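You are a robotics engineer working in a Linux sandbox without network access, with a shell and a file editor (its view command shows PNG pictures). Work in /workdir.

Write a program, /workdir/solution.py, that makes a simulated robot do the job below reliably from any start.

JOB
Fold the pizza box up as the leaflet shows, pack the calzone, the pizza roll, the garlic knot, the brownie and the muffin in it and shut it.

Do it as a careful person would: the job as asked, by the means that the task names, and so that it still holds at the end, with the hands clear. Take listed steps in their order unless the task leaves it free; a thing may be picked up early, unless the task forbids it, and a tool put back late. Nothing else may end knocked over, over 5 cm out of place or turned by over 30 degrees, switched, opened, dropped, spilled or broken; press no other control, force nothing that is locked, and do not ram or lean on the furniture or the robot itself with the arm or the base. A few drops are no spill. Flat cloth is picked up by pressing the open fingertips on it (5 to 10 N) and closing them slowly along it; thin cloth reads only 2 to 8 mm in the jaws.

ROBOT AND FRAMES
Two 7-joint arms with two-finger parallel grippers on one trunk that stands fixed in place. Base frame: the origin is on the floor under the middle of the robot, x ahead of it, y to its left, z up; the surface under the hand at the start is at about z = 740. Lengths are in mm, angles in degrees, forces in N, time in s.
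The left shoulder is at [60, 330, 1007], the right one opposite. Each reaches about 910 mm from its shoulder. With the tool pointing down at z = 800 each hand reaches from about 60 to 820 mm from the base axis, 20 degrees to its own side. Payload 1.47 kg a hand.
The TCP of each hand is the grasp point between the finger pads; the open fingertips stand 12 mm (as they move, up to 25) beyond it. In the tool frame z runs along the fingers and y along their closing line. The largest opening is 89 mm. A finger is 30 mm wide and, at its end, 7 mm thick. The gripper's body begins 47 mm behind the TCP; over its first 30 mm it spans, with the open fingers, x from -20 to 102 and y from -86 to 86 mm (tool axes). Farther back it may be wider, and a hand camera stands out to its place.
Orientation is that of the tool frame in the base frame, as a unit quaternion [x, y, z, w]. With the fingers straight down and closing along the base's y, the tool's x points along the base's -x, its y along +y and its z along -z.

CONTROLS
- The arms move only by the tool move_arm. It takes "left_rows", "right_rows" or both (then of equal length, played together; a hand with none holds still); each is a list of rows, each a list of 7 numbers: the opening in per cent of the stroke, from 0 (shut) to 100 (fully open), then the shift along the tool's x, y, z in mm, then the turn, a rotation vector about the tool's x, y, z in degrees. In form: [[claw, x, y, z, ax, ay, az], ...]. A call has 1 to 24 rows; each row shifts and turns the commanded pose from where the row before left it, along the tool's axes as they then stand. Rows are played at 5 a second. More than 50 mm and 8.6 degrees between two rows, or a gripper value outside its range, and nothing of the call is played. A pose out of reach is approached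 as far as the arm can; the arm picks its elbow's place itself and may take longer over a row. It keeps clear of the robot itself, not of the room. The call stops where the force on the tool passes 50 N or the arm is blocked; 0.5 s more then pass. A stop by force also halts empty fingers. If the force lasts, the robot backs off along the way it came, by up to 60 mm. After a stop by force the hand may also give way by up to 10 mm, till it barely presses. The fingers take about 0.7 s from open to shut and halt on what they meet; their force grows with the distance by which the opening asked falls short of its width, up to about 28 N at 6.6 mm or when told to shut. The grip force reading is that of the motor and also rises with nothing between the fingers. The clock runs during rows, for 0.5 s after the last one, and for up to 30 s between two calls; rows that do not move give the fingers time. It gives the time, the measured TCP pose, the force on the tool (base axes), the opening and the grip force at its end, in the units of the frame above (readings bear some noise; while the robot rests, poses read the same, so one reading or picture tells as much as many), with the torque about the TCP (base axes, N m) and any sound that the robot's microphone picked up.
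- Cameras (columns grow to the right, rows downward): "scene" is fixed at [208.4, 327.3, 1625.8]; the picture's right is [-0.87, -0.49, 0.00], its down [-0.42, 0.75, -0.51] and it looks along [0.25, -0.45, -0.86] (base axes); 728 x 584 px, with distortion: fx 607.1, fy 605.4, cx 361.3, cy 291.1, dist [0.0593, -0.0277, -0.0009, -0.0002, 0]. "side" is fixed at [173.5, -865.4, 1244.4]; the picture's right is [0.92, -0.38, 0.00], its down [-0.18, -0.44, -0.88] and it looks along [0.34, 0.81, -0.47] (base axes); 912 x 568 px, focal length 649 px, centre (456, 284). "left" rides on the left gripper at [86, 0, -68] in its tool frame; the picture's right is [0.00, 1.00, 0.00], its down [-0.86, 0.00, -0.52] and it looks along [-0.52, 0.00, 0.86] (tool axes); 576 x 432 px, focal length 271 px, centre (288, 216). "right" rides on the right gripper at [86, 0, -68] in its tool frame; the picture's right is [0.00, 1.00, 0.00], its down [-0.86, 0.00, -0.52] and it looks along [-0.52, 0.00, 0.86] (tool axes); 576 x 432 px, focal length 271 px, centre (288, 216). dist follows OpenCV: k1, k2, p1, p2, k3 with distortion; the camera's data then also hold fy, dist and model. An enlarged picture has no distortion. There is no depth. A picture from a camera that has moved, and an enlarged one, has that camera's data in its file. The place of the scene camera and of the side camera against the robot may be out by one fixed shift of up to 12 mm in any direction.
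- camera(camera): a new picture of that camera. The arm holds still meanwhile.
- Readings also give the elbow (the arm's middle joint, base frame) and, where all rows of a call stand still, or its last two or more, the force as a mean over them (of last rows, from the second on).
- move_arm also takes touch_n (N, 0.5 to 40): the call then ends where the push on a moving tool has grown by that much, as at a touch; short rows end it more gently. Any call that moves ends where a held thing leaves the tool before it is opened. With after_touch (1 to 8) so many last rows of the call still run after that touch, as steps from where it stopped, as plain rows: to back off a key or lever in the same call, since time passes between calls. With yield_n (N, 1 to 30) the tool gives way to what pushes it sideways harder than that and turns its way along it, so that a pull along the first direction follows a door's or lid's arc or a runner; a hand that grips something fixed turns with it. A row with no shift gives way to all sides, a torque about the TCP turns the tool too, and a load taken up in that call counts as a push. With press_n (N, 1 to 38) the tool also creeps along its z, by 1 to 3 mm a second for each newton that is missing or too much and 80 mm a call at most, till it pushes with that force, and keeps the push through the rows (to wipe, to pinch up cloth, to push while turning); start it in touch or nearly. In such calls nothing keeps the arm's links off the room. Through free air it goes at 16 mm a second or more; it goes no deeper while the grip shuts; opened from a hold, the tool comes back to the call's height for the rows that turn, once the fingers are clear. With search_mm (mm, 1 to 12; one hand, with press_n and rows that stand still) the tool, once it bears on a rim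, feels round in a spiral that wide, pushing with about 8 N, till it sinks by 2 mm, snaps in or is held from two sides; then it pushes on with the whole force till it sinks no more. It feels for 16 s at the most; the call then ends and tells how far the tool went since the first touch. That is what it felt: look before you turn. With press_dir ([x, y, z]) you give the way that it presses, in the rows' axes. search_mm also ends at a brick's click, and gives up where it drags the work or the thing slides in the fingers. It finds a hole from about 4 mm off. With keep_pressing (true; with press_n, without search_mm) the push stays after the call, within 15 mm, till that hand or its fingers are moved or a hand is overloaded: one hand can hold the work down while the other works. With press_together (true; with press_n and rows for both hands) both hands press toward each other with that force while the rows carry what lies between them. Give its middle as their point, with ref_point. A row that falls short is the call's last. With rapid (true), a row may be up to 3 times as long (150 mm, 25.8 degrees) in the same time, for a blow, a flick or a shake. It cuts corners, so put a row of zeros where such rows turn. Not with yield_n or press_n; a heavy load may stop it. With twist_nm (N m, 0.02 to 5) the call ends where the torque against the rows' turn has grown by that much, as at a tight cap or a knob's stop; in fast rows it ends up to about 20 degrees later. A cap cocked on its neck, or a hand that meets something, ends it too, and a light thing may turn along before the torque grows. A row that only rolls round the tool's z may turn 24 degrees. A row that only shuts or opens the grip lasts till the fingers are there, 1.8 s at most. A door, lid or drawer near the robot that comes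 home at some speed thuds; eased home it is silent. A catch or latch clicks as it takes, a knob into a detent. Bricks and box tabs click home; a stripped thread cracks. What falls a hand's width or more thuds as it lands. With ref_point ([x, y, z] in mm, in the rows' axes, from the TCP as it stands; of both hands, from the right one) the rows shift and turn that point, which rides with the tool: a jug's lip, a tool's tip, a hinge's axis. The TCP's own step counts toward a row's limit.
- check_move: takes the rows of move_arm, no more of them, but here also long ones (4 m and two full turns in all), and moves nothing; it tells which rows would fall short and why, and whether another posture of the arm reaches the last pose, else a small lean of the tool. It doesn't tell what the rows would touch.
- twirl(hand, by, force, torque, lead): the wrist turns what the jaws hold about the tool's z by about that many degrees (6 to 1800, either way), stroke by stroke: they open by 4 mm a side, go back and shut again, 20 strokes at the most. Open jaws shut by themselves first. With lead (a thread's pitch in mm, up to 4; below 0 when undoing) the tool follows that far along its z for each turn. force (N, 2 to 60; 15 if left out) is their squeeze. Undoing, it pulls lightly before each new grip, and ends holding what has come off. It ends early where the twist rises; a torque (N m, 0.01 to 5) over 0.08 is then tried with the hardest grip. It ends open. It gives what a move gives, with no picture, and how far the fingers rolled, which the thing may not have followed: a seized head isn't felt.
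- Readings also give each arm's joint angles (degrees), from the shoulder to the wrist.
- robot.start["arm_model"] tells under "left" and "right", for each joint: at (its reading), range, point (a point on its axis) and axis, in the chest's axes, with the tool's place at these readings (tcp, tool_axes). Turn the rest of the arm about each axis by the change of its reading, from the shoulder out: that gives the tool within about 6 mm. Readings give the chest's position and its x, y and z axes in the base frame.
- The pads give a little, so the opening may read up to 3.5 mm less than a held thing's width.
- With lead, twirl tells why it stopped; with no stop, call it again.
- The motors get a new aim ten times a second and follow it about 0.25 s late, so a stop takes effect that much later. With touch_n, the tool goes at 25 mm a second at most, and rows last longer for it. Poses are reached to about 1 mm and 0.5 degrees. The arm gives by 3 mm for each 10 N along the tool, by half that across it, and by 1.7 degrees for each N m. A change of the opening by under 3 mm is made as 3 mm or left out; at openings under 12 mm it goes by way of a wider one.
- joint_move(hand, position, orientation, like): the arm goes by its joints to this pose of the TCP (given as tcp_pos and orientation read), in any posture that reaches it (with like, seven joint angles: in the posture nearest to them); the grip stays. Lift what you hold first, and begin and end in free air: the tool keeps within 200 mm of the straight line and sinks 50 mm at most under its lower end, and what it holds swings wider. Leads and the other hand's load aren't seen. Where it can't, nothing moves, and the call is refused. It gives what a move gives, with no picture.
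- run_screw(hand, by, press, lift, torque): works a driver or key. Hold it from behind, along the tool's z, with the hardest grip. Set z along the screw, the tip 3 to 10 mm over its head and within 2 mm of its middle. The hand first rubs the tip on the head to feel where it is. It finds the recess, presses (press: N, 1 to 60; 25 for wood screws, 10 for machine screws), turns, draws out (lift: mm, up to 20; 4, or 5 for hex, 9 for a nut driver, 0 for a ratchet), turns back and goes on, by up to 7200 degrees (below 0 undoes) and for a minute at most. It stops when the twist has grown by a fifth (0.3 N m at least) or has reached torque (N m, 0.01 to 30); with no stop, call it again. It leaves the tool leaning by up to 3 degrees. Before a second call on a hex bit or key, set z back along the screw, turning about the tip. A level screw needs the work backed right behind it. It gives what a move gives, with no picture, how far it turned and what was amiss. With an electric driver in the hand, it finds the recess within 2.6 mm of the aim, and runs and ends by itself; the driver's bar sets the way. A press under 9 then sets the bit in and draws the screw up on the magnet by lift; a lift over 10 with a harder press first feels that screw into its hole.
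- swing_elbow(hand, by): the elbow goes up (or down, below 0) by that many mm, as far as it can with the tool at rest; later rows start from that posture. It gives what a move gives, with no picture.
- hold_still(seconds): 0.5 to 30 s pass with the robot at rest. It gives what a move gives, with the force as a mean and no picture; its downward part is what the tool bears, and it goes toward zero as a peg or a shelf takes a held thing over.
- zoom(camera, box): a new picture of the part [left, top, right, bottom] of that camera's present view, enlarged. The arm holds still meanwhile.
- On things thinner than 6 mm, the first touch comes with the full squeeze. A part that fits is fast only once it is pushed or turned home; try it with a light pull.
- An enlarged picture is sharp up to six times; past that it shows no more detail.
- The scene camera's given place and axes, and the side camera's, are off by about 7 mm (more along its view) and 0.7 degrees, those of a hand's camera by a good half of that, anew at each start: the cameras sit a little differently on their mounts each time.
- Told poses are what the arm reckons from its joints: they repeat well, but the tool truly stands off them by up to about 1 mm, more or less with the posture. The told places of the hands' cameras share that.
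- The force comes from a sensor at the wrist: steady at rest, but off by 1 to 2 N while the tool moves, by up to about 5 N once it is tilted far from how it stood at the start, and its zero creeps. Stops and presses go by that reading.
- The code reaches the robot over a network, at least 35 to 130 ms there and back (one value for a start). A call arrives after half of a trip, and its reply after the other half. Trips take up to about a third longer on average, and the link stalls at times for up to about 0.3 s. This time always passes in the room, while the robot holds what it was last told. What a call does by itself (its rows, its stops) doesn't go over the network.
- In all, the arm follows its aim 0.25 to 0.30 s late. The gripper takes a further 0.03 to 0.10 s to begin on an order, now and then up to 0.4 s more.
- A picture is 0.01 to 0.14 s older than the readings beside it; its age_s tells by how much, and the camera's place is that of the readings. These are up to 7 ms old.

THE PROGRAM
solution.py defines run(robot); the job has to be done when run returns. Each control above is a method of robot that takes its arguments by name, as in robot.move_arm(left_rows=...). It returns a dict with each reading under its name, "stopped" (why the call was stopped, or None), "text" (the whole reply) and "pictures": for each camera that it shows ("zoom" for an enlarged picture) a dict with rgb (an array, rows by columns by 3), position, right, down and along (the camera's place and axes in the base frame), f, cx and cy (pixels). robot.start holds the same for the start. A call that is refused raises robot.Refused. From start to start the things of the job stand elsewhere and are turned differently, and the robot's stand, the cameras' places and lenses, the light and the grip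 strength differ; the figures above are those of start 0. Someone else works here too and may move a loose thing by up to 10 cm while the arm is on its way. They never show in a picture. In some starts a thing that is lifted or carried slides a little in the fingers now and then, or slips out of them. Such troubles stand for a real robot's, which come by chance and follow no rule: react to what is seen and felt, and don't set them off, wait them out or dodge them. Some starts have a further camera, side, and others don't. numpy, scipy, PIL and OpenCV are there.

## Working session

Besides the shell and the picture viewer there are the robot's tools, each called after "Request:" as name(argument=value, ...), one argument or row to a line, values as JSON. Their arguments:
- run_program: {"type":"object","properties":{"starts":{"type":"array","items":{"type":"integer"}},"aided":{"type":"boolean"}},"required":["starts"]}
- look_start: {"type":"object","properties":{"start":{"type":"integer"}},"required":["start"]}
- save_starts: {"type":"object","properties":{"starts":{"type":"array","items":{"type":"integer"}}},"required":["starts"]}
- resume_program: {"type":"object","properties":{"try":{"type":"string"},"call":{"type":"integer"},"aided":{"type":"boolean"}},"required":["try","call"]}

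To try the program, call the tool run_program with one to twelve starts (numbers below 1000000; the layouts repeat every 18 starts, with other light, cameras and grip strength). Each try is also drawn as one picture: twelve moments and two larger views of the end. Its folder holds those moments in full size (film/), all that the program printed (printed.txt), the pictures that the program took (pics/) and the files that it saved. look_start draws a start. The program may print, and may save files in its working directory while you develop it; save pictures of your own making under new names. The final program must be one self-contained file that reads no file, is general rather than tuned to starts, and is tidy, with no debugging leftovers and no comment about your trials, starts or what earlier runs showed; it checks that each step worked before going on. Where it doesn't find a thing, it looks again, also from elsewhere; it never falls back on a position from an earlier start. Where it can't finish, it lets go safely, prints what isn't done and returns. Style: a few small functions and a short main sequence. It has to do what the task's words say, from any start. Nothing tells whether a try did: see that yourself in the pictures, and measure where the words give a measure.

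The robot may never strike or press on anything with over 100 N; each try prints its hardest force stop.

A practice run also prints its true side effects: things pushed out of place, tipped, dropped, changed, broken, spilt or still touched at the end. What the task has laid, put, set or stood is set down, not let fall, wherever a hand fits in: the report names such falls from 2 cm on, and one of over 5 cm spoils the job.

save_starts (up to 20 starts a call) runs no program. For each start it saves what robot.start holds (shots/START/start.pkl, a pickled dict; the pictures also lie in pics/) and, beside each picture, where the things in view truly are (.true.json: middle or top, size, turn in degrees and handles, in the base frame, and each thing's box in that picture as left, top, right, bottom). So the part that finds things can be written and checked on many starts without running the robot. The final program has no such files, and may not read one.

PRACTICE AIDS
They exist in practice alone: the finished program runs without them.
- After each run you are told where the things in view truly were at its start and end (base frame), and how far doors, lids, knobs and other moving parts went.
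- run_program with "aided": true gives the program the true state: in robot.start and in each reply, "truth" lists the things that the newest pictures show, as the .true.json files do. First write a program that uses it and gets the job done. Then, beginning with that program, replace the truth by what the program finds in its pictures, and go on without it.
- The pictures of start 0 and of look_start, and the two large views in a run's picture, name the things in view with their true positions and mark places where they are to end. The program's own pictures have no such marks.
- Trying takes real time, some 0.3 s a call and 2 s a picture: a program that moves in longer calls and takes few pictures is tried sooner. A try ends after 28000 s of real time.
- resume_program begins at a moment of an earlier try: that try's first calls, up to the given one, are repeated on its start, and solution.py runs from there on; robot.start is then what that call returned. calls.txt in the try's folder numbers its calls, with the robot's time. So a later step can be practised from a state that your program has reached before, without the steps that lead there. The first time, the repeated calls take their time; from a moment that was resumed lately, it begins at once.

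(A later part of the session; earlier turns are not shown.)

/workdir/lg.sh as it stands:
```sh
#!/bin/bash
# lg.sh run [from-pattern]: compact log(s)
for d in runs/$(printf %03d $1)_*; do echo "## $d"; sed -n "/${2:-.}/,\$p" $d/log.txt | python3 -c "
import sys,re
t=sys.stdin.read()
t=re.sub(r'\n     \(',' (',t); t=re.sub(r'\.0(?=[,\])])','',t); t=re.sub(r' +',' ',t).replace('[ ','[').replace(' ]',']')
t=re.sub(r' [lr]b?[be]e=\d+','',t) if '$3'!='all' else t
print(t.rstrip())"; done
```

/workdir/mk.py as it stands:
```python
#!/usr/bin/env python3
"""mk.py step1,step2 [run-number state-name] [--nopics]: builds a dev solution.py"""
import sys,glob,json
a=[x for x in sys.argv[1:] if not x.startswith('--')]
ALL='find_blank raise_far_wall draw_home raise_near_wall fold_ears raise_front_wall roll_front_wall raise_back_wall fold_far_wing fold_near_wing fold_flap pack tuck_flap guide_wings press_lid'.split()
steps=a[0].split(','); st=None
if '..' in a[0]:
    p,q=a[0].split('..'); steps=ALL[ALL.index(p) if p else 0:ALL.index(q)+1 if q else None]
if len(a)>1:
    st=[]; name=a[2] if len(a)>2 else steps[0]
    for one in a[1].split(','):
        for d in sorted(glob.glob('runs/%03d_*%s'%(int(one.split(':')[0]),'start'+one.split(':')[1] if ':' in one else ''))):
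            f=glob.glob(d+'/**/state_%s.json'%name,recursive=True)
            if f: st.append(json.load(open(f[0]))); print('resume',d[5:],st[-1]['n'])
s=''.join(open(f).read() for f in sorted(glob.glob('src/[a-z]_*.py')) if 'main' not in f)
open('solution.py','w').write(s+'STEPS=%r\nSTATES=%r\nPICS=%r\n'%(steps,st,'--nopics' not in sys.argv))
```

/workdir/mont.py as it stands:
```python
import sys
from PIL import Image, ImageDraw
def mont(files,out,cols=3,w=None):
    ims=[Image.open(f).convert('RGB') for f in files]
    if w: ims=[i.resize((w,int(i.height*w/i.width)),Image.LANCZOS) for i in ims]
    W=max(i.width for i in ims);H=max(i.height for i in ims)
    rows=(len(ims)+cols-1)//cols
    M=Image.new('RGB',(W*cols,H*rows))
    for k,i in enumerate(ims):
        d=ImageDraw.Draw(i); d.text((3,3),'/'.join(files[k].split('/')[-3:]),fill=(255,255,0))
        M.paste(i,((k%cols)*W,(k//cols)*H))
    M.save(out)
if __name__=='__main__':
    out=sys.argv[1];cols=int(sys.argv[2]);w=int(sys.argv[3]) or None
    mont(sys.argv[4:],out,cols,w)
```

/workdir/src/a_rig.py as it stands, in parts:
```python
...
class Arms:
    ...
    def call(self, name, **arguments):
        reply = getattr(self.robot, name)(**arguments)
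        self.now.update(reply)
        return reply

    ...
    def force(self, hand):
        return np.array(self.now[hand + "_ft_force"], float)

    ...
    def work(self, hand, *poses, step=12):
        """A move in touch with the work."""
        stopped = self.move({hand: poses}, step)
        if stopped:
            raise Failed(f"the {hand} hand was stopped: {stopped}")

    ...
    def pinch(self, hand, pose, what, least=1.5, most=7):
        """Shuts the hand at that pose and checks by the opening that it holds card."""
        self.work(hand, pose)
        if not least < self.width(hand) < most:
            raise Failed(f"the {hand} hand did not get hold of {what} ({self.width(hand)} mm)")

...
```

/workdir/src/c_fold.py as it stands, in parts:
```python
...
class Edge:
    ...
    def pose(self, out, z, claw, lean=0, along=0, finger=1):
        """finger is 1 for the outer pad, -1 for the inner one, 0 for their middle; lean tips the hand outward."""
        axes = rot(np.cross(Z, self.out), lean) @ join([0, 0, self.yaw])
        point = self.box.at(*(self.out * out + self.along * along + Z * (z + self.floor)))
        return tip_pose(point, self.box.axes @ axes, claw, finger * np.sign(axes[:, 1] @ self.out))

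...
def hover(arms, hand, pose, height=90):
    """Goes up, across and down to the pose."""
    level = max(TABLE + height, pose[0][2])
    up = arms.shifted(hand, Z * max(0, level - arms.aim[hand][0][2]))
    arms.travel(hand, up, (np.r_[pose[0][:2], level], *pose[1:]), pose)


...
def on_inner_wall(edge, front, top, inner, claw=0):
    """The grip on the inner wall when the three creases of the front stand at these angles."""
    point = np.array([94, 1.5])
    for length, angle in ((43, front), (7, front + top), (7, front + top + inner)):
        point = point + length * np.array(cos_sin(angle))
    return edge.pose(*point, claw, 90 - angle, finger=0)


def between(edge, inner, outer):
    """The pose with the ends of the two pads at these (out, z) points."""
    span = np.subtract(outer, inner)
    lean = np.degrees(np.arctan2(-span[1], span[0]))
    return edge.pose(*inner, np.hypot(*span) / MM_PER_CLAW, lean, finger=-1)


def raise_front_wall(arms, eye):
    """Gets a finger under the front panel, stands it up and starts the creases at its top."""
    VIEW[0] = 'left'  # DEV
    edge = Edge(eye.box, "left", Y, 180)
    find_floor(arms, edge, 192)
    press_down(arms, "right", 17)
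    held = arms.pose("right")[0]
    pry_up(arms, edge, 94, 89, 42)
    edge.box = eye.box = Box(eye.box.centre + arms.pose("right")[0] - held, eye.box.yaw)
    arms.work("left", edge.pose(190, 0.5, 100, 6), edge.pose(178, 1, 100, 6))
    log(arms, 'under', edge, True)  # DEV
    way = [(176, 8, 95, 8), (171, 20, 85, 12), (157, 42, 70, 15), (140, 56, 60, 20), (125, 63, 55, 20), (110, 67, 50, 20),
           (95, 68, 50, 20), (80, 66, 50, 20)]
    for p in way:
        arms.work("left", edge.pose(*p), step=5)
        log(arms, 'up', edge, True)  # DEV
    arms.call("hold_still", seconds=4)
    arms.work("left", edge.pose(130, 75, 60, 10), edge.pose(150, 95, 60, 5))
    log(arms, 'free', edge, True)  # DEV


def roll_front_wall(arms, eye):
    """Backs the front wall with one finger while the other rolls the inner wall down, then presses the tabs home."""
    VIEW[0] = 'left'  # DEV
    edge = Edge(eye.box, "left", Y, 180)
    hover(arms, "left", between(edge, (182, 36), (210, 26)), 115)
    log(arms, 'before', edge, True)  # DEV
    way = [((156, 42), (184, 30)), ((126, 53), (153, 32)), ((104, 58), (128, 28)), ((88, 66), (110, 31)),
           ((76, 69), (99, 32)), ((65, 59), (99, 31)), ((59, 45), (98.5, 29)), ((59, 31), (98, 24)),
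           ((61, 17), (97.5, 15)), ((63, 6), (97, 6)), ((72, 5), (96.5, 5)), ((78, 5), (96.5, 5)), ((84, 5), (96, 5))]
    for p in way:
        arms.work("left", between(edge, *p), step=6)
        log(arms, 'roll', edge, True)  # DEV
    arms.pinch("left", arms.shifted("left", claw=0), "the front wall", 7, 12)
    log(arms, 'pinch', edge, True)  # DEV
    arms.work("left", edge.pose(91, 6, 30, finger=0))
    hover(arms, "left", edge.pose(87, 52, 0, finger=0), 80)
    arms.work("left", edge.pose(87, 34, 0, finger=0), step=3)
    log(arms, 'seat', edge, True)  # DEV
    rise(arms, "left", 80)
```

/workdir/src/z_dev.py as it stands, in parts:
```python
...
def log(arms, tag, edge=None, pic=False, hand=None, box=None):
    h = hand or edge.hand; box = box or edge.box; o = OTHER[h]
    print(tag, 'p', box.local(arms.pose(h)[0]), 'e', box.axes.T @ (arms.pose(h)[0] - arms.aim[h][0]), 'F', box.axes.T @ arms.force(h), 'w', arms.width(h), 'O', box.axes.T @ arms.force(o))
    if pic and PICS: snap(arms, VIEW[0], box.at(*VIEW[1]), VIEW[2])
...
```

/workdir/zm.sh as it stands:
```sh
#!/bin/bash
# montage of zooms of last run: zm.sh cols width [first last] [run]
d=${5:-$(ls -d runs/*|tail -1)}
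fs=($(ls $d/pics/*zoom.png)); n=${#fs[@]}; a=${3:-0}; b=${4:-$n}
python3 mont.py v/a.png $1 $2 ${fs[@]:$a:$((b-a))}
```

```bash
cd /workdir; ./lg.sh 53 '^under'
```

```text
## runs/053_start22
under p [-0. 141.2 17.3] e [-0. 6. -1.2] F [-1.1 9. 2.4] w 88.8 O [-0.8 -4.6 16.9] ([431, -159, 741], 176, 0) wt=9 lfe=82 rfe=81 rs=79
up p [0.3 141.1 27.1] e [0.3 4.9 -1.1] F [-0.4 7. 0.8] w 87.1 O [-0.9 -4.9 17.] ([431, -159, 741], 175, 0) wt=15 iw=2 lfe=82 rfe=81 rs=79
up p [0.5 142.3 44.2] e [0.5 4.7 -0.6] F [-0.6 7.4 2.2] w 77.5 O [-0.9 -5. 16.9] ([431, -159, 741], 175, 0) iw=8 wt=24 lfe=82 rfe=81 rs=79
up p [0.4 133.9 70.] e [0.4 1.6 -0.4] F [0.9 2.9 -0.5] w 63.1 O [-0.9 -4.9 17.2] ([431, -159, 741], 175, 0) iw=11 wt=31 fw=17 lfe=82 rfe=81 rs=79
up p [0.1 124.2 86.5] e [0.1 1.7 0.1] F [-0.3 3.3 0.3] w 54.0 O [-0.6 -4.7 16.8] ([431, -159, 741], 175, 0) iw=10 wt=32 fw=32 lfe=82 rfe=81 rs=79
up p [0.6 111. 94.2] e [0.6 1.2 0.8] F [0.2 3. 1.6] w 49.9 O [-0.6 -4.7 16.9] ([431, -159, 741], 175, 0) iw=10 wt=32 fw=47 lfe=82 rfe=81 rs=79
up p [1. 98.4 98.4] e [1. 1.2 1.] F [-0.6 2.3 2.3] w 44.4 O [-0.8 -4.6 16.9] ([431, -159, 741], 175, 0) iw=8 wt=29 fw=63 lfe=82 rfe=82 rs=78
up p [0.3 82.6 99.5] e [0.3 0.4 1.1] F [0.7 1.4 2.] w 43.9 O [-0.8 -4.5 17.] ([431, -159, 741], 175, 0) iw=6 wt=25 fw=78 lfe=86 rfe=86 rs=78
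up p [0.1 67.8 97.2] e [0.1 0.6 0.8] F [0.2 2.2 1.2] w 44.4 O [-0.6 -4.4 16.8] ([431, -159, 741], 175, 0) iw=6 wt=24 fw=92 lfe=96 rfe=97 rs=78
free p [-0.1 125.3 120.4] e [-0.1 -0.1 0.5] F [0.1 0. 0.] w 53.5 O [-0.6 -4.2 16.6] ([431, -159, 741], 175, 0) wt=15 fw=51 rs=78 ls=76 lfe=82
 after ([431, -159, 741], 175, 0) wt=15 fw=51 rs=78 ls=76 lfe=82
== roll_front_wall call 127 t 210.2
before p [0.1 204.1 53.5] e [0.1 -0.1 -0.6] F [-0.3 -0.2 -0.7] w 29.5 O [-0.8 -3.6 16.8] ([431, -159, 741], 176, 0) wt=15 fw=51 rs=78 ls=76
roll p [-0.4 179.5 58.2] e [-0.4 -0.1 -0.3] F [-0.1 -0.6 -0.3] w 29.5 O [-0.5 -3.8 16.5] ([431, -159, 741], 176, 0) wt=15 fw=51 rs=78 ls=76 rfe=81
roll p [0. 153.9 61.5] e [0. -0.4 -0.1] F [-0.3 -0.4 -0.8] w 35.2 O [-0.6 -3.7 16.5] ([431, -159, 741], 176, 0) wt=15 fw=65 lfe=82 rfe=82 rs=77
roll p [0.2 134.5 57.8] e [0.2 -0.2 -0.1] F [0.4 0.4 -0.9] w 37.9 O [-0.4 -3.5 16.3] ([431, -159, 741], 176, 0) wt=15 fw=82 lfe=87 rfe=87 rs=77
roll p [0.2 120. 61.7] e [0.2 0.9 0.6] F [-0.4 0.8 -1.4] w 40.8 O [-0.5 -3.5 16.3] ([431, -159, 741], 176, 0) wt=17 iw=2 fw=91 lfe=94 rfe=94 rs=77
roll p [-0.2 108.3 63.4] e [-0.2 0.8 0.5] F [0.4 1.8 -0.3] w 44.4 O [-0.4 -3.3 16.2] ([431, -159, 741], 176, 0) wt=24 iw=5 fw=94 lfe=105 rfe=106 rs=77
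roll p [0.3 96.8 65.7] e [0.3 -0.1 2.5] F [-0.8 2.2 3.8] w 45.1 O [-0.1 -3.1 16.] ([431, -159, 741], 176, 0) wt=39 iw=11 fw=97 lfe=123 rfe=128 rs=76
roll p [0.6 83.3 66.7] e [0.6 -4.3 7.8] F [-1.9 -0.6 9.1] w 44.9 O [-0.2 -3.4 15.9] ([431, -159, 741], 176, 0) wt=55 iw=11 fw=98 lfe=126 rfe=131 rs=75
roll p [2. 80.2 57.7] e [2. -2.5 6.8] F [0.6 1.2 8.3] w 42.8 O [-0.3 -3.3 16.] ([431, -159, 741], 176, 0) wt=58 iw=9 fw=97 lfe=125 rfe=126 rs=75
roll p [2.6 80.9 45.6] e [2.6 0.3 5.6] F [0.9 5.2 8.9] w 42.0 O [-0.2 -3.4 15.8] ([431, -159, 741], 176, 0) wt=51 iw=6 fw=98 lfe=124 rfe=130 rs=74
roll p [2.5 80.2 41.] e [2.5 0.2 10.8] F [-2.8 7.1 17.1] w 43.2 O [-0.2 -3.4 15.5] ([431, -159, 741], 176, 0) wt=54 iw=11 fw=98 lfe=126 rfe=130 rs=74
roll p [2.4 80.7 39.5] e [2.4 -3.6 9.7] F [-0.8 1.6 14.6] w 43.6 O [-0.2 -3. 15.8] ([431, -159, 741], 176, 0) wt=56 fw=97 iw=11 lfe=126 rfe=126 rs=74
roll p [2.8 82.7 39.] e [2.8 -4.6 9.] F [1.1 -0.8 10.8] w 42.4 O [-0.3 -3. 15.9] ([431, -159, 741], 176, 0) wt=62 fw=93 iw=11 lfe=122 rfe=121 rs=75
roll p [2.8 85.3 38.4] e [2.8 -4.7 8.3] F [1.9 -2.1 9.] w 40.4 O [-0.2 -3. 15.9] ([431, -159, 741], 176, 0) wt=67 fw=88 iw=12 lfe=117 rfe=116 rs=77
FAILED roll_front_wall the left hand did not get hold of the front wall (40.4 mm)
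 after ([431, -159, 741], 176, 0) wt=68 fw=87 iw=12 lfe=117 rfe=116 rs=77
```

```bash
cd /workdir; ls runs/053_start22/pics/*zoom.png | wc -l; ./zm.sh 4 400 15 23
```

```text
25
```

View /workdir/v/a.png

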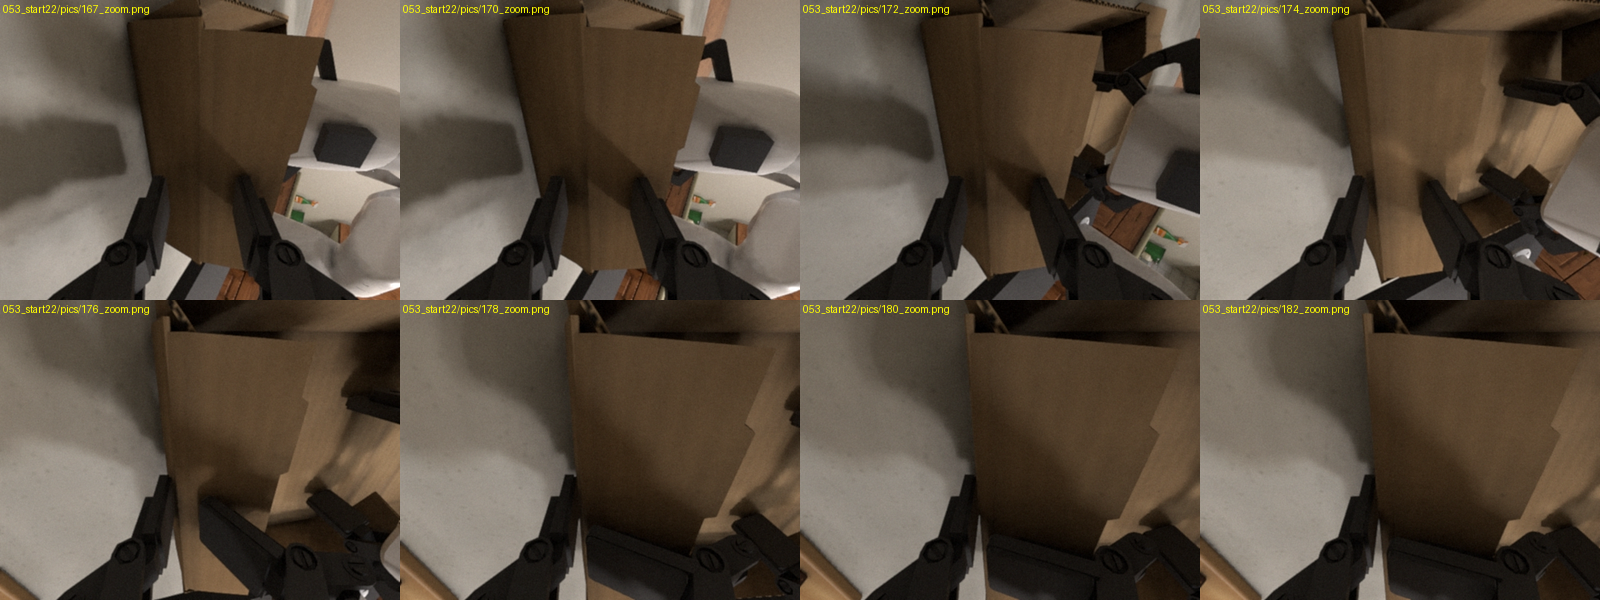

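```bash
cd /workdir
python3 - <<'E'
s=open('src/c_fold.py').read()
old=s[s.index('    way = [(176, 8, 95, 8)'):s.index("def roll_front_wall")]
new='''    way = [(176, 8, 95, 8), (171, 20, 85, 12), (157, 42, 70, 15), (140, 56, 60, 20), (125, 63, 55, 20), (110, 67, 50, 20)]
    arms.work("left", *[edge.pose(*p) for p in way], step=5)
    log(arms, 'up', edge, True)  # DEV
    arms.work("left", edge.pose(116, 52, 30), on_inner_wall(edge, 60, 27, 3, 15))
    arms.pinch("left", on_inner_wall(edge, 60, 27, 3), "the inner wall")
    log(arms, 'grip', edge, True)  # DEV
    arms.work("left", on_inner_wall(edge, 30, 28, 8), on_inner_wall(edge, 8, 35, 12))
    log(arms, 'low', edge, True)  # DEV
    offset = -4 * Z
    for top, inner in ((40, 15), (35, 20), (30, 30), (25, 45), (20, 65), (20, 80), (20, 95)):
        position, axes, claw = on_inner_wall(edge, 0, top, inner)
        arms.work("left", (position + edge.box.axes @ offset, axes, claw), step=4)
        offset = offset + np.clip((arms.force("left") @ edge.box.axes - [0, -3, 17]) / 2.5, -5, 5) * [0, 1, 1]
        log(arms, 'turn %s' % offset, edge, True)  # DEV
    arms.call("hold_still", seconds=5)
    arms.work("left", on_inner_wall(edge, 15, 20, 70), on_inner_wall(edge, 45, 15, 52))
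    log(arms, 'lift', edge, True)  # DEV
    arms.work("left", on_inner_wall(edge, 40, 15, 52, 35))
    log(arms, 'free', edge, True)  # DEV


'''
s=s.replace(old,new)
s=s.replace('''hover(arms, "left", between(edge, (182, 36), (210, 26)), 115)''','''hover(arms, "left", between(edge, (156, 30), (170, 20)), 115)''')
s=s.replace("way = [((156, 42), (184, 30)), ((126, 53), (153, 32)), ((104, 58), (128, 28)),","way = [((132, 36), (142, 24)), ((112, 52), (124, 28)),")
open('src/c_fold.py','w').write(s)
E
./mk.py raise_front_wall,roll_front_wall 49:22
```

```text
resume 049_start22 94
```

Request:
resume_program(
  try="049_start22",
  call=94,
  aided=true,
)

```text
start 22: the program ran to its end; ended at 247 s after 74 calls; force stops 0; side effects: pizza box is still touched; pizza box inner is still touched; picture: runs/054_start22/film.png
truly, at the start (base frame, mm): pizza box middle [351.0, -175.0, 741.0], turned -179.0 degrees; calzone middle [315.0, 192.0, 764.0], turned -89.0 degrees; pizza box inside top [351.0, -176.0, 743.0], turned -179.0 degrees; pizza roll middle [417.0, 196.0, 763.0], turned -89.0 degrees; garlic knot middle [519.0, 197.0, 763.0], turned -89.0 degrees; brownie middle [367.0, 123.0, 763.0], turned -89.0 degrees; muffin middle [469.0, 125.0, 766.0], turned -89.0 degrees; pizza box left front ear middle [459.0, -54.0, 741.0], turned to -0.0 degrees (shut 90.0, open 0.0); pizza box left side middle [462.0, -172.0, 741.0], turned to 0.0 degrees (shut 90.0, open 0.0); pizza box front wall middle [349.0, -59.0, 741.0], turned to -0.0 degrees (shut 90.0, open 0.0); pizza box wall top middle [348.0, -34.0, 741.0], turned to 0.0 degrees (shut 90.0, open 0.0); pizza box inner wall middle [348.0, -9.0, 741.0], turned to 0.0 degrees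 (shut 90.0, open 0.0); pizza box right front ear middle [238.0, -59.0, 741.0], turned to -0.0 degrees (shut 90.0, open 0.0); bread board middle [417.0, 160.0, 746.0], turned -89.0 degrees; pizza box left back ear middle [464.0, -287.0, 741.0], turned to 0.0 degrees (shut 90.0, open 0.0); pizza box right side middle [240.0, -177.0, 741.0], turned to 0.0 degrees (shut 90.0, open 0.0)
truly, at the end (base frame, mm): pizza box middle [431.0, -158.0, 741.0], turned 176.0 degrees; calzone middle [315.0, 192.0, 764.0], turned -89.0 degrees; pizza box inside top [431.0, -159.0, 743.0], turned 176.0 degrees; pizza roll middle [417.0, 196.0, 763.0], turned -89.0 degrees; brownie middle [367.0, 123.0, 763.0], turned -89.0 degrees; muffin middle [469.0, 125.0, 766.0], turned -89.0 degrees; pizza box inner wall middle [439.0, -61.0, 790.0], turned to 78.1 degrees (shut 90.0, open 0.0); pizza box wall top middle [440.0, -40.0, 781.0], turned to 28.9 degrees (shut 90.0, open 0.0); pizza box front wall middle [439.0, -52.0, 760.0], turned to 57.2 degrees (shut 90.0, open 0.0); pizza box back wall middle [422.0, -273.0, 741.0], turned to 0.1 degrees (shut 90.0, open 0.0); pizza box right back ear middle [355.0, -247.0, 767.0], turned to 81.1 degrees (shut 90.0, open 0.0); pizza box left front ear middle [505.0, -69.0, 768.0], turned to 82.5 degrees (shut 90.0, open 0.0); pizza box right front ear middle [372.0, -58.0, 767.0], turned to 81.2 degrees (shut 90.0, open 0.0); pizza box left back ear middle [493.0, -257.0, 767.0], turned to 80.7 degrees (shut 90.0, open 0.0); pizza box right side middle [339.0, -151.0, 763.0], turned to 80.0 degrees (shut 90.0, open 0.0); pizza box left side middle [524.0, -165.0, 763.0], turned to 78.5 degrees (shut 90.0, open 0.0)
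truly, parts that move: pizza box left front ear turns from 90 (shut) to 0 (open) degrees: -0 at the start, -0 to 97.9 on the way, 82.5 at the end; pizza box left side turns from 90 (shut) to 0 (open) degrees: 0 at the start, 0 to 78.5 on the way, 78.5 at the end; pizza box front wall turns from 90 (shut) to 0 (open) degrees: -0 at the start, -0.3 to 91.6 on the way, 57.2 at the end; pizza box wall top turns from 90 (shut) to 0 (open) degrees: 0 at the start, 0 to 57 on the way, 28.9 at the end; pizza box inner wall turns from 90 (shut) to 0 (open) degrees: 0 at the start, -1.5 to 122 on the way, 78.1 at the end; pizza box right front ear turns from 90 (shut) to 0 (open) degrees: -0 at the start, -0 to 95.6 on the way, 81.2 at the end; pizza box left back ear turns from 90 (shut) to 0 (open) degrees: 0 at the start, 0 to 80.8 on the way, 80.7 at the end; pizza box right side turns from 90 (shut) to 0 (open) degrees: 0 at the start, 0 to 88.1 on the way, 80 at the end
== end call 168 t 246.7
```

```bash
cd /workdir; ./lg.sh 54 '^under'
```

```text
## runs/054_start22
under p [0.2 141.3 17.6] e [0.2 6.1 -0.9] F [-0.4 8.1 1.] w 88.8 O [-0.8 -4.7 17.] ([431, -159, 741], 176, 0) wt=8 lfe=82 rfe=81 rs=79
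up p [0.8 98.2 98.8] e [0.8 1. 1.4] F [0.7 1.9 1.1] w 43.9 O [-0.7 -4.6 16.8] ([431, -159, 741], 176, 0) iw=7 wt=25 fw=65 lfe=82 rfe=83 rs=78
grip p [0.5 114.9 79.9] e [0.5 -0.9 2.] F [-0.1 1. 1.7] w 2.9 O [-0.7 -4.3 16.7] ([431, -159, 741], 175, 0) iw=5 wt=21 fw=63 lfe=82 rfe=82 rs=77
low p [1.5 160.5 42.1] e [1.5 0.8 3.4] F [-0. 2.7 4.1] w 3.1 O [-0.6 -4.8 16.4] ([431, -160, 741], 175, 0) iw=12 wt=30 fw=12 lfe=82 rfe=81 rs=77
turn [-0. 2.9 -8.8] p [1.6 161.8 32.9] e [1.6 1.4 4.4] F [-0.8 4.4 5.] w 3.1 O [-0.7 -4.7 16.7] ([431, -160, 741], 175, 0) iw=16 wt=37 lfe=82 rfe=81 rs=77
turn [-0. 5.6 -10.1] p [1.3 162.4 31.7] e [1.3 -1.3 8.5] F [-4.8 3.7 13.8] w 3.1 O [-0.5 -4.5 16.2] ([432, -160, 741], 175, 0) iw=18 wt=35 lfe=82 rfe=81 rs=77
turn [-0. 6.6 -11.] p [1.5 160.5 32.6] e [1.5 -3.9 9.7] F [-3.2 -0.6 14.6] w 3.1 O [-0.8 -5.2 16.6] ([432, -160, 741], 175, 0) iw=29 wt=29 lfe=82 rfe=81 rs=77
turn [-0. 7.3 -11.8] p [1.8 155.8 34.8] e [1.8 -4.9 11.1] F [-2.9 -1.4 15.2] w 3.1 O [-0.3 -3.9 16.1] ([432, -159, 741], 175, 0) iw=42 wt=26 lfe=82 rfe=81 rs=77
turn [-0. 8.1 -11.4] p [1.8 147.9 36.3] e [1.8 -5.7 12.1] F [-4.4 -0.9 18.] w 3.1 O [-0. -3.1 15.6] ([432, -159, 741], 175, 0) iw=63 wt=21 lfe=82 rfe=81 rs=77
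turn [-0. 8.5 -11.3] p [2.2 139.5 35.6] e [2.2 -6.8 11.4] F [-2.9 -2.1 17.1] w 3.1 O [0. -2.6 15.7] ([432, -159, 741], 175, 0) iw=80 wt=19 lfe=82 rfe=81 rs=77
turn [-0. 8.2 -11.1] p [1.9 131.3 33.1] e [1.9 -7.5 11.3] F [-1.5 -3.7 17.5] w 2.9 O [0. -2.7 15.7] ([432, -159, 741], 175, 0) iw=98 wt=16 lfe=82 rfe=81 rs=77
lift p [0.7 116.6 68.4] e [0.7 0.5 0.6] F [1.6 2.3 0.4] w 3.1 O [-0.4 -1.9 15.9] ([431, -158, 741], 176, 0) iw=50 wt=17 fw=46 lfe=82 rfe=81 rs=77
free p [-0.1 121.8 65.6] e [-0.1 0. -0.1] F [-0. 0.3 0.4] w 30.8 O [-0.6 -2. 15.9] ([431, -158, 741], 176, 0) iw=59 wt=17 fw=19 lfe=82 rfe=81 rs=77
 after ([431, -158, 741], 176, 0) iw=59 wt=17 fw=19 lfe=82 rfe=81 rs=77
== roll_front_wall call 134 t 219.0
before p [0. 177.4 46.] e [0. -0.1 0.6] F [-0.2 -0.8 -0.1] w 18.8 O [-0.8 -1.6 16.1] ([431, -158, 741], 176, 0) iw=57 wt=16 fw=18 rs=77 lfe=82 rfe=81
roll p [0.6 156.6 47.3] e [0.6 0.3 1.3] F [-1.2 2. 0.8] w 16.1 O [-0.6 -1.8 15.4] ([431, -158, 741], 176, 0) wt=23 iw=75 fw=29 lfe=82 rfe=81 rs=77
roll p [0.2 140. 51.4] e [0.2 -0.1 0.4] F [-0.8 1.4 0.] w 26.8 O [-0.8 -2.2 15.9] ([431, -158, 741], 176, 0) wt=22 iw=74 fw=45 lfe=82 rfe=81 rs=77
roll p [0.5 121.5 61.1] e [0.5 2.5 -0.] F [-0.7 3.6 -1.1] w 42.0 O [-0.4 -1.9 15.6] ([431, -158, 741], 176, 0) wt=18 iw=65 fw=61 lfe=82 rfe=81 rs=77
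roll p [0.6 109.4 63.4] e [0.6 1.9 0.5] F [-0.1 2.7 0.5] w 45.1 O [-0.4 -1.9 15.7] ([431, -158, 741], 176, 0) wt=17 iw=57 fw=80 lfe=86 rfe=87 rs=77
roll p [-0.3 97.4 63.1] e [-0.3 0.4 -0.1] F [-0.9 1.2 -0.9] w 45.6 O [-0.2 -1.8 15.6] ([431, -158, 741], 176, 0) wt=19 iw=66 fw=82 lfe=87 rfe=87 rs=77
roll p [0.5 85.9 62.5] e [0.5 -1.7 3.6] F [-1.4 0.3 3.8] w 43.2 O [-0.2 -1.3 15.7] ([431, -158, 741], 176, 0) wt=18 iw=75 fw=92 lfe=98 rfe=96 rs=78
roll p [0.7 79.8 62.9] e [0.7 -2.9 12.] F [-7.4 5. 19.7] w 43.2 O [0. -1.6 14.9] ([431, -158, 741], 176, 0) iw=88 wt=12 fw=91 lfe=96 rfe=94 rs=78
roll p [1. 78.2 54.6] e [1. -2.3 14.6] F [-8. 6.4 23.2] w 42.0 O [-0.2 -1.8 15.6] ([431, -158, 741], 176, 0) iw=101 wt=18 fw=91 lfe=92 rfe=92 rs=81
roll p [1.4 77.2 46.2] e [1.4 -2.8 16.] F [-8.6 6.4 26.6] w 43.2 O [0.1 -1.6 14.7] ([431, -158, 741], 176, 0) iw=106 wt=26 fw=91 lfe=92 rfe=92 rs=83
roll p [1.7 81.4 44.1] e [1.7 -2.8 14.3] F [-6.9 5.5 22.9] w 32.4 O [-0.1 -2.2 15.] ([431, -158, 741], 176, 0) iw=109 wt=35 fw=91 lfe=92 rfe=92 rs=84
roll p [3.1 84.9 38.3] e [3.1 -2.3 8.3] F [-0.6 1.1 11.5] w 24.8 O [-0.3 -2.2 15.6] ([431, -158, 741], 176, 0) iw=114 wt=40 fw=89 lfe=90 rfe=90 rs=86
roll p [2.8 87.9 35.2] e [2.8 -2.1 5.1] F [1.4 -0.3 5.4] w 19.2 O [-0.3 -1.6 15.5] ([431, -158, 741], 176, 0) iw=119 wt=46 fw=90 lfe=90 rfe=90 rs=86
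pinch p [2.8 92. 32.9] e [2.8 2. 2.8] F [1.7 3.9 4.1] w 9.6 O [-0. -1.8 15.2] ([431, -158, 741], 176, 0) iw=122 fw=91 wt=57 lfe=90 rfe=90 rs=87
seat p [0.6 80.5 68.5] e [0.6 -6.5 10.1] F [-2.7 -4.5 13.6] w 0.0 O [0.3 -0.3 14.5] ([431, -158, 741], 176, 0) iw=91 wt=30 fw=70 lfe=90 rfe=88 rs=88
 after ([431, -158, 741], 176, 0) iw=78 wt=29 fw=57 lfe=82 rfe=81 rs=80
== end call 168 t 246.7
```

```bash
cd /workdir; ls runs/054_start22/pics/*zoom.png | wc -l; ./zm.sh 4 400 19 27
```

```text
29
```

View /workdir/v/a.png

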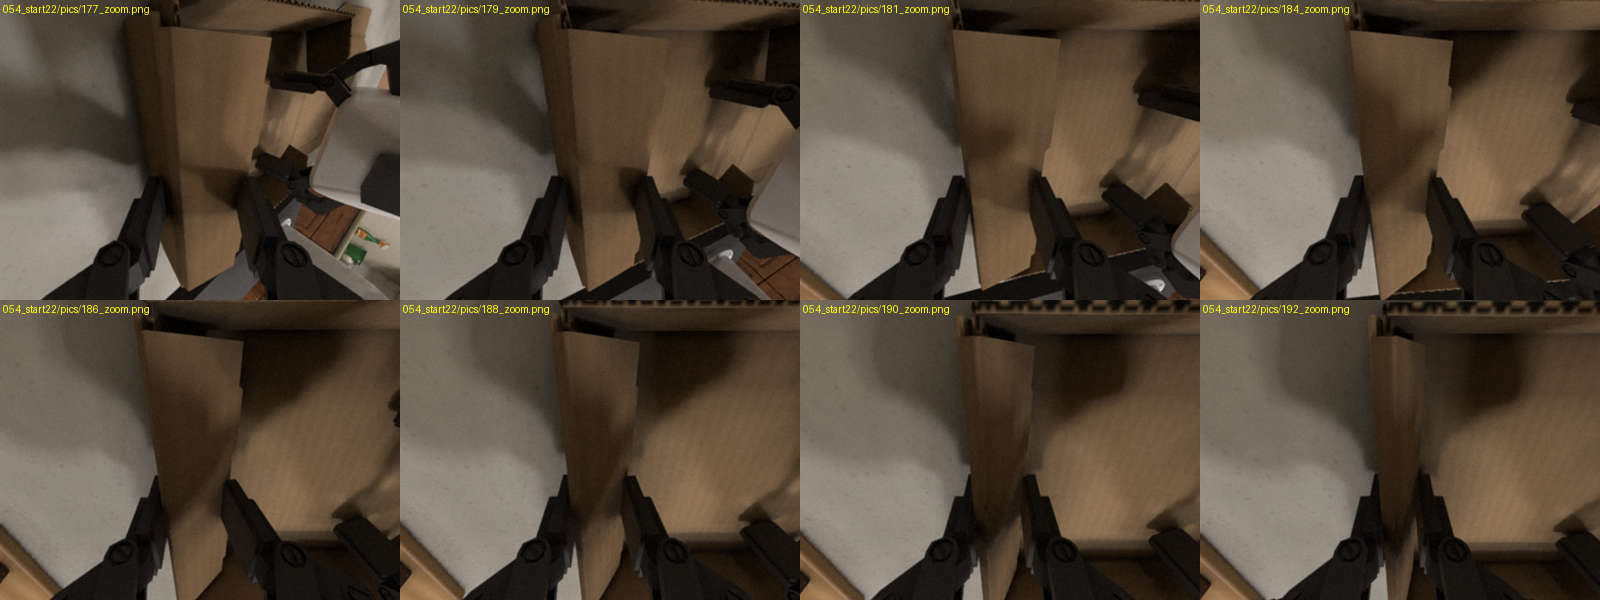

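```bash
cd /workdir; python3 - <<'E'
s=open('src/c_fold.py').read()
old=s[s.index('    arms.work("left", on_inner_wall(edge, 30, 28, 8)'):s.index('    arms.call("hold_still", seconds=5)')]
new='''    arms.work("left", on_inner_wall(edge, 30, 45, 12), on_inner_wall(edge, 0, 76, 14))
    log(arms, 'low', edge, True)  # DEV
    offset = np.array([0, 5.0, -6])
    for top, inner in ((72, 18), (65, 27), (50, 45), (35, 65), (28, 80), (25, 92)):
        position, axes, claw = on_inner_wall(edge, 0, top, inner)
        arms.work("left", (position + edge.box.axes @ offset, axes, claw), step=4)
        lacking = [0, -8 if inner < 40 else -3, 17] - arms.force("left") @ edge.box.axes
        offset -= np.clip(lacking / 2.2, -5, 5) * [0, 1, 1]
        log(arms, 'turn %s' % offset, edge, True)  # DEV
'''
s=s.replace(old,new)
s=s.replace("on_inner_wall(edge, 15, 20, 70), on_inner_wall(edge, 45, 15, 52)","on_inner_wall(edge, 10, 35, 65), on_inner_wall(edge, 35, 33, 47)").replace("on_inner_wall(edge, 40, 15, 52, 35)","on_inner_wall(edge, 30, 33, 47, 35)")
old=s[s.index('    way = [((132, 36)'):s.index('    for p in way:\n        arms.work("left", between')]
new='''    way = [((134, 26), (142, 16)), ((116, 46), (124, 26)), ((94, 62), (110, 31)), ((76, 66), (99, 32)),
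           ((66, 58), (99, 31)), ((63, 46), (99, 29)), ((65, 35), (99, 24)), ((69, 23), (98.5, 16)),
           ((70, 7), (98, 5)), ((77, 5), (97, 5)), ((84, 5), (96, 5))]
'''
s=s.replace(old,new).replace("between(edge, (156, 30), (170, 20))","between(edge, (158, 20), (168, 12))")
open('src/c_fold.py','w').write(s)
E
./mk.py raise_front_wall,roll_front_wall 49:22
```

```text
resume 049_start22 94
```

Request:
resume_program(
  try="049_start22",
  call=94,
  aided=true,
)

```text
start 22: the program ran to its end; ended at 241 s after 67 calls; force stops 0; side effects: pizza box is still touched; pizza box front is still touched; pizza box inner is still touched; picture: runs/055_start22/film.png
truly, at the start (base frame, mm): pizza box middle [351.0, -175.0, 741.0], turned -179.0 degrees; calzone middle [315.0, 192.0, 764.0], turned -89.0 degrees; pizza box inside top [351.0, -176.0, 743.0], turned -179.0 degrees; pizza roll middle [417.0, 196.0, 763.0], turned -89.0 degrees; garlic knot middle [519.0, 197.0, 763.0], turned -89.0 degrees; brownie middle [367.0, 123.0, 763.0], turned -89.0 degrees; muffin middle [469.0, 125.0, 766.0], turned -89.0 degrees; pizza box left front ear middle [459.0, -54.0, 741.0], turned to -0.0 degrees (shut 90.0, open 0.0); pizza box left side middle [462.0, -172.0, 741.0], turned to 0.0 degrees (shut 90.0, open 0.0); pizza box front wall middle [349.0, -59.0, 741.0], turned to -0.0 degrees (shut 90.0, open 0.0); pizza box wall top middle [348.0, -34.0, 741.0], turned to 0.0 degrees (shut 90.0, open 0.0); pizza box inner wall middle [348.0, -9.0, 741.0], turned to 0.0 degrees (shut 90.0, open 0.0); pizza box right front ear middle [238.0, -59.0, 741.0], turned to -0.0 degrees (shut 90.0, open 0.0); bread board middle [417.0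, 160.0, 746.0], turned -89.0 degrees; pizza box left back ear middle [464.0, -287.0, 741.0], turned to 0.0 degrees (shut 90.0, open 0.0); pizza box right side middle [240.0, -177.0, 741.0], turned to 0.0 degrees (shut 90.0, open 0.0)
truly, at the end (base frame, mm): pizza box middle [430.0, -157.0, 741.0], turned 175.0 degrees; calzone middle [315.0, 192.0, 764.0], turned -89.0 degrees; pizza box inside top [430.0, -159.0, 743.0], turned 175.0 degrees; pizza roll middle [417.0, 196.0, 763.0], turned -89.0 degrees; brownie middle [367.0, 123.0, 763.0], turned -89.0 degrees; muffin middle [469.0, 125.0, 766.0], turned -89.0 degrees; pizza box inner wall middle [437.0, -75.0, 765.0], turned to 80.6 degrees (shut 90.0, open 0.0); pizza box front wall middle [438.0, -63.0, 763.0], turned to 88.4 degrees (shut 90.0, open 0.0); pizza box wall top middle [438.0, -66.0, 785.0], turned to 83.7 degrees (shut 90.0, open 0.0); pizza box left front ear middle [500.0, -71.0, 764.0], turned to 89.5 degrees (shut 90.0, open 0.0); pizza box right front ear middle [375.0, -61.0, 764.0], turned to 89.5 degrees (shut 90.0, open 0.0); pizza box back wall middle [421.0, -272.0, 741.0], turned to 0.0 degrees (shut 90.0, open 0.0); pizza box right back ear middle [357.0, -246.0, 763.0], turned to 81.1 degrees (shut 90.0, open 0.0); pizza box left back ear middle [488.0, -257.0, 763.0], turned to 80.7 degrees (shut 90.0, open 0.0); pizza box right side middle [341.0, -150.0, 763.0], turned to 88.6 degrees (shut 90.0, open 0.0); pizza box left side middle [520.0, -164.0, 763.0], turned to 88.6 degrees (shut 90.0, open 0.0)
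truly, parts that move: pizza box left front ear turns from 90 (shut) to 0 (open) degrees: -0 at the start, -0 to 104.2 on the way, 89.5 at the end; pizza box left side turns from 90 (shut) to 0 (open) degrees: 0 at the start, 0 to 88.6 on the way, 88.6 at the end; pizza box front wall turns from 90 (shut) to 0 (open) degrees: -0 at the start, -0.3 to 89.1 on the way, 88.4 at the end; pizza box wall top turns from 90 (shut) to 0 (open) degrees: 0 at the start, 0 to 97.4 on the way, 83.7 at the end; pizza box inner wall turns from 90 (shut) to 0 (open) degrees: 0 at the start, -1.4 to 80.6 on the way, 80.6 at the end; pizza box right front ear turns from 90 (shut) to 0 (open) degrees: -0 at the start, -0 to 102.8 on the way, 89.5 at the end; pizza box left back ear turns from 90 (shut) to 0 (open) degrees: 0 at the start, 0 to 80.8 on the way, 80.7 at the end; pizza box right side turns from 90 (shut) to 0 (open) degrees: 0 at the start, 0 to 90 on the way, 88.6 at the end
FAILED roll_front_wall the left hand did not get hold of the front wall (20.4 mm)
```

```bash
cd /workdir; ./lg.sh 55 '^grip'
```

```text
## runs/055_start22
grip p [-0. 115.3 78.7] e [-0. -0.6 0.8] F [-0.4 1.7 1.5] w 2.9 O [-0.6 -4.5 16.7] ([431, -159, 741], 175, 0) iw=5 wt=22 fw=62 lfe=82 rfe=82 rs=78
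low p [0.1 139.3 43.] e [0.1 0.6 2.5] F [-2.4 3.1 5.1] w 2.9 O [-0.7 -3.9 16.8] ([431, -159, 741], 175, 0) iw=13 wt=73 fw=4 rfe=81 lfe=82 rs=78
turn [0. 8. -9.7] p [0. 139.7 40.1] e [0. -4.5 5.8] F [-2.5 -1.4 8.9] w 3.1 O [-0.6 -4.1 16.4] ([431, -159, 741], 175, 0) iw=12 wt=76 rfe=81 lfe=82 rs=78
turn [0. 9.6 -10.6] p [-0.2 139.1 40.] e [-0.2 -7.7 9.7] F [-4. -4.4 14.9] w 3.1 O [-0.4 -3.7 16.3] ([431, -159, 741], 175, 0) iw=14 wt=76 rfe=81 lfe=82 rs=78
turn [0. 7.8 -10.9] p [-0.1 137.8 40.] e [-0.1 -10.7 11.7] F [-4. -7.2 16.5] w 3.1 O [-0.5 -3.9 16.5] ([431, -159, 741], 175, 0) iw=16 wt=76 rfe=81 lfe=82 rs=78
turn [0. 6.8 -9.7] p [0. 134.8 39.7] e [0. -10.3 13.4] F [-6.1 -5.1 19.5] w 3.1 O [-0.3 -3. 16.2] ([431, -159, 741], 175, 0) iw=21 wt=77 rfe=81 lfe=82 rs=78
turn [0. 5.8 -9.1] p [0.2 130.2 38.3] e [0.2 -10.1 12.6] F [-4.1 -5.3 18.3] w 2.9 O [-0.4 -3.4 16.2] ([431, -159, 741], 175, 0) iw=28 wt=79 rfe=81 lfe=82 rs=78
turn [0. 4.7 -8.3] p [0.1 125.3 36.4] e [0.1 -9.5 12.3] F [-3.5 -5.2 18.9] w 3.1 O [0. -2.5 15.9] ([431, -159, 741], 175, 0) iw=34 wt=81 lfe=82 rfe=81 rs=78
lift p [-0.5 118.1 61.3] e [-0.5 -0.4 -0.6] F [1.1 -1.8 -0.1] w 3.1 O [-0.5 -1.7 16.3] ([431, -158, 741], 176, 0) iw=23 wt=57 fw=35 lfe=82 rfe=81 rs=78
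free p [0.2 124. 60.2] e [0.2 0.3 0.7] F [-0. 0.5 0.3] w 31.2 O [-0.3 -1.9 16.] ([431, -158, 741], 176, 0) iw=18 wt=51 fw=20 lfe=82 rfe=81 rs=78
 after ([431, -158, 741], 176, 0) iw=18 wt=51 fw=20 lfe=82 rfe=81 rs=78
== roll_front_wall call 132 t 215.7
before p [1. 178.9 37.] e [1. 0.2 1.4] F [-0.3 -0.5 -0.9] w 12.4 O [-0.6 -2. 16.3] ([431, -158, 741], 176, 0) iw=17 wt=47 fw=18 rs=78 lfe=82 rfe=81
roll p [0.3 160. 38.7] e [0.3 2.4 2.] F [-2.5 3.7 1.8] w 12.8 O [-0.3 -1.9 15.8] ([431, -158, 741], 176, 0) wt=64 iw=18 fw=23 lfe=82 rfe=81 rs=78
roll p [0.6 144.2 46.5] e [0.6 1. 1.2] F [0.2 1.9 -0.5] w 22.8 O [-0.3 -1.7 16.] ([431, -158, 741], 176, 0) wt=60 iw=18 fw=48 lfe=82 rfe=81 rs=78
roll p [0.5 125.1 58.1] e [0.5 1.6 0.5] F [-0.3 2.5 -0.9] w 34.0 O [-0. -1.8 15.6] ([431, -158, 741], 176, 0) wt=55 iw=18 fw=64 lfe=82 rfe=82 rs=77
roll p [0.6 110. 62.9] e [0.6 2.9 0.6] F [0.6 3.4 -1.9] w 40.0 O [-0.1 -1.5 15.7] ([431, -158, 741], 176, 0) wt=46 iw=17 fw=80 lfe=87 rfe=87 rs=77
roll p [-0.1 97.1 64.5] e [-0.1 -0.3 1.7] F [-0.5 1.1 1.3] w 43.2 O [0. -1.6 15.6] ([431, -158, 741], 176, 0) wt=52 iw=22 fw=86 lfe=97 rfe=96 rs=78
STOPPED stopped in row 2 (left hand): the held thing left the tool; the commanded pose is now the measured one
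roll p [0.6 89.6 60.9] e [0.6 -1.5 1.9] F [-0.3 -0.6 4.5] w 40.0 O [-0.1 -0.4 3.3] ([431, -158, 741], 176, 0) wt=63 iw=28 fw=89 lfe=104 rfe=103 rs=84
STOPPED stopped in row 2 (left hand): the held thing left the tool; the commanded pose is now the measured one
roll p [0.6 88.9 53.8] e [0.6 -0.5 1.4] F [-0.7 -0.9 3.7] w 36.4 O [0.8 -0.7 1.8] ([431, -158, 741], 176, 0) wt=82 iw=32 fw=86 lfe=91 rfe=90 rs=88
STOPPED stopped in row 2 (left hand): the held thing left the tool; the commanded pose is now the measured one
roll p [0.4 88.4 46.1] e [0.4 -1. 2.8] F [0.3 -1.1 4.1] w 30.8 O [0.7 -0.2 1.6] ([431, -158, 741], 175, 0) wt=97 iw=35 fw=88 lfe=90 rfe=90 rs=90
roll p [0.8 84.5 32.4] e [0.8 -1.2 1.9] F [-0.1 -0.8 4.2] w 28.8 O [0.7 -0. 1.9] ([431, -158, 741], 175, 0) iw=53 wt=97 fw=88 lfe=90 rfe=90 rs=90
roll p [0.6 86.1 32.2] e [0.6 -0.9 2.2] F [0. -1.2 3.4] w 24.4 O [0.6 0.1 2.3] ([430, -158, 741], 175, 0) iw=61 fw=88 wt=96 lfe=90 rfe=90 rs=90
roll p [0.5 87.1 32.] e [0.5 -2.9 1.9] F [-0.4 -2.8 3.5] w 22.3 O [0.5 0.9 2.3] ([430, -157, 741], 175, 0) iw=72 fw=88 wt=89 lfe=90 rfe=90 rs=89
FAILED roll_front_wall the left hand did not get hold of the front wall (20.4 mm)
 after ([430, -157, 741], 175, 0) iw=80 fw=88 wt=84 lfe=90 rfe=90 rs=89
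```

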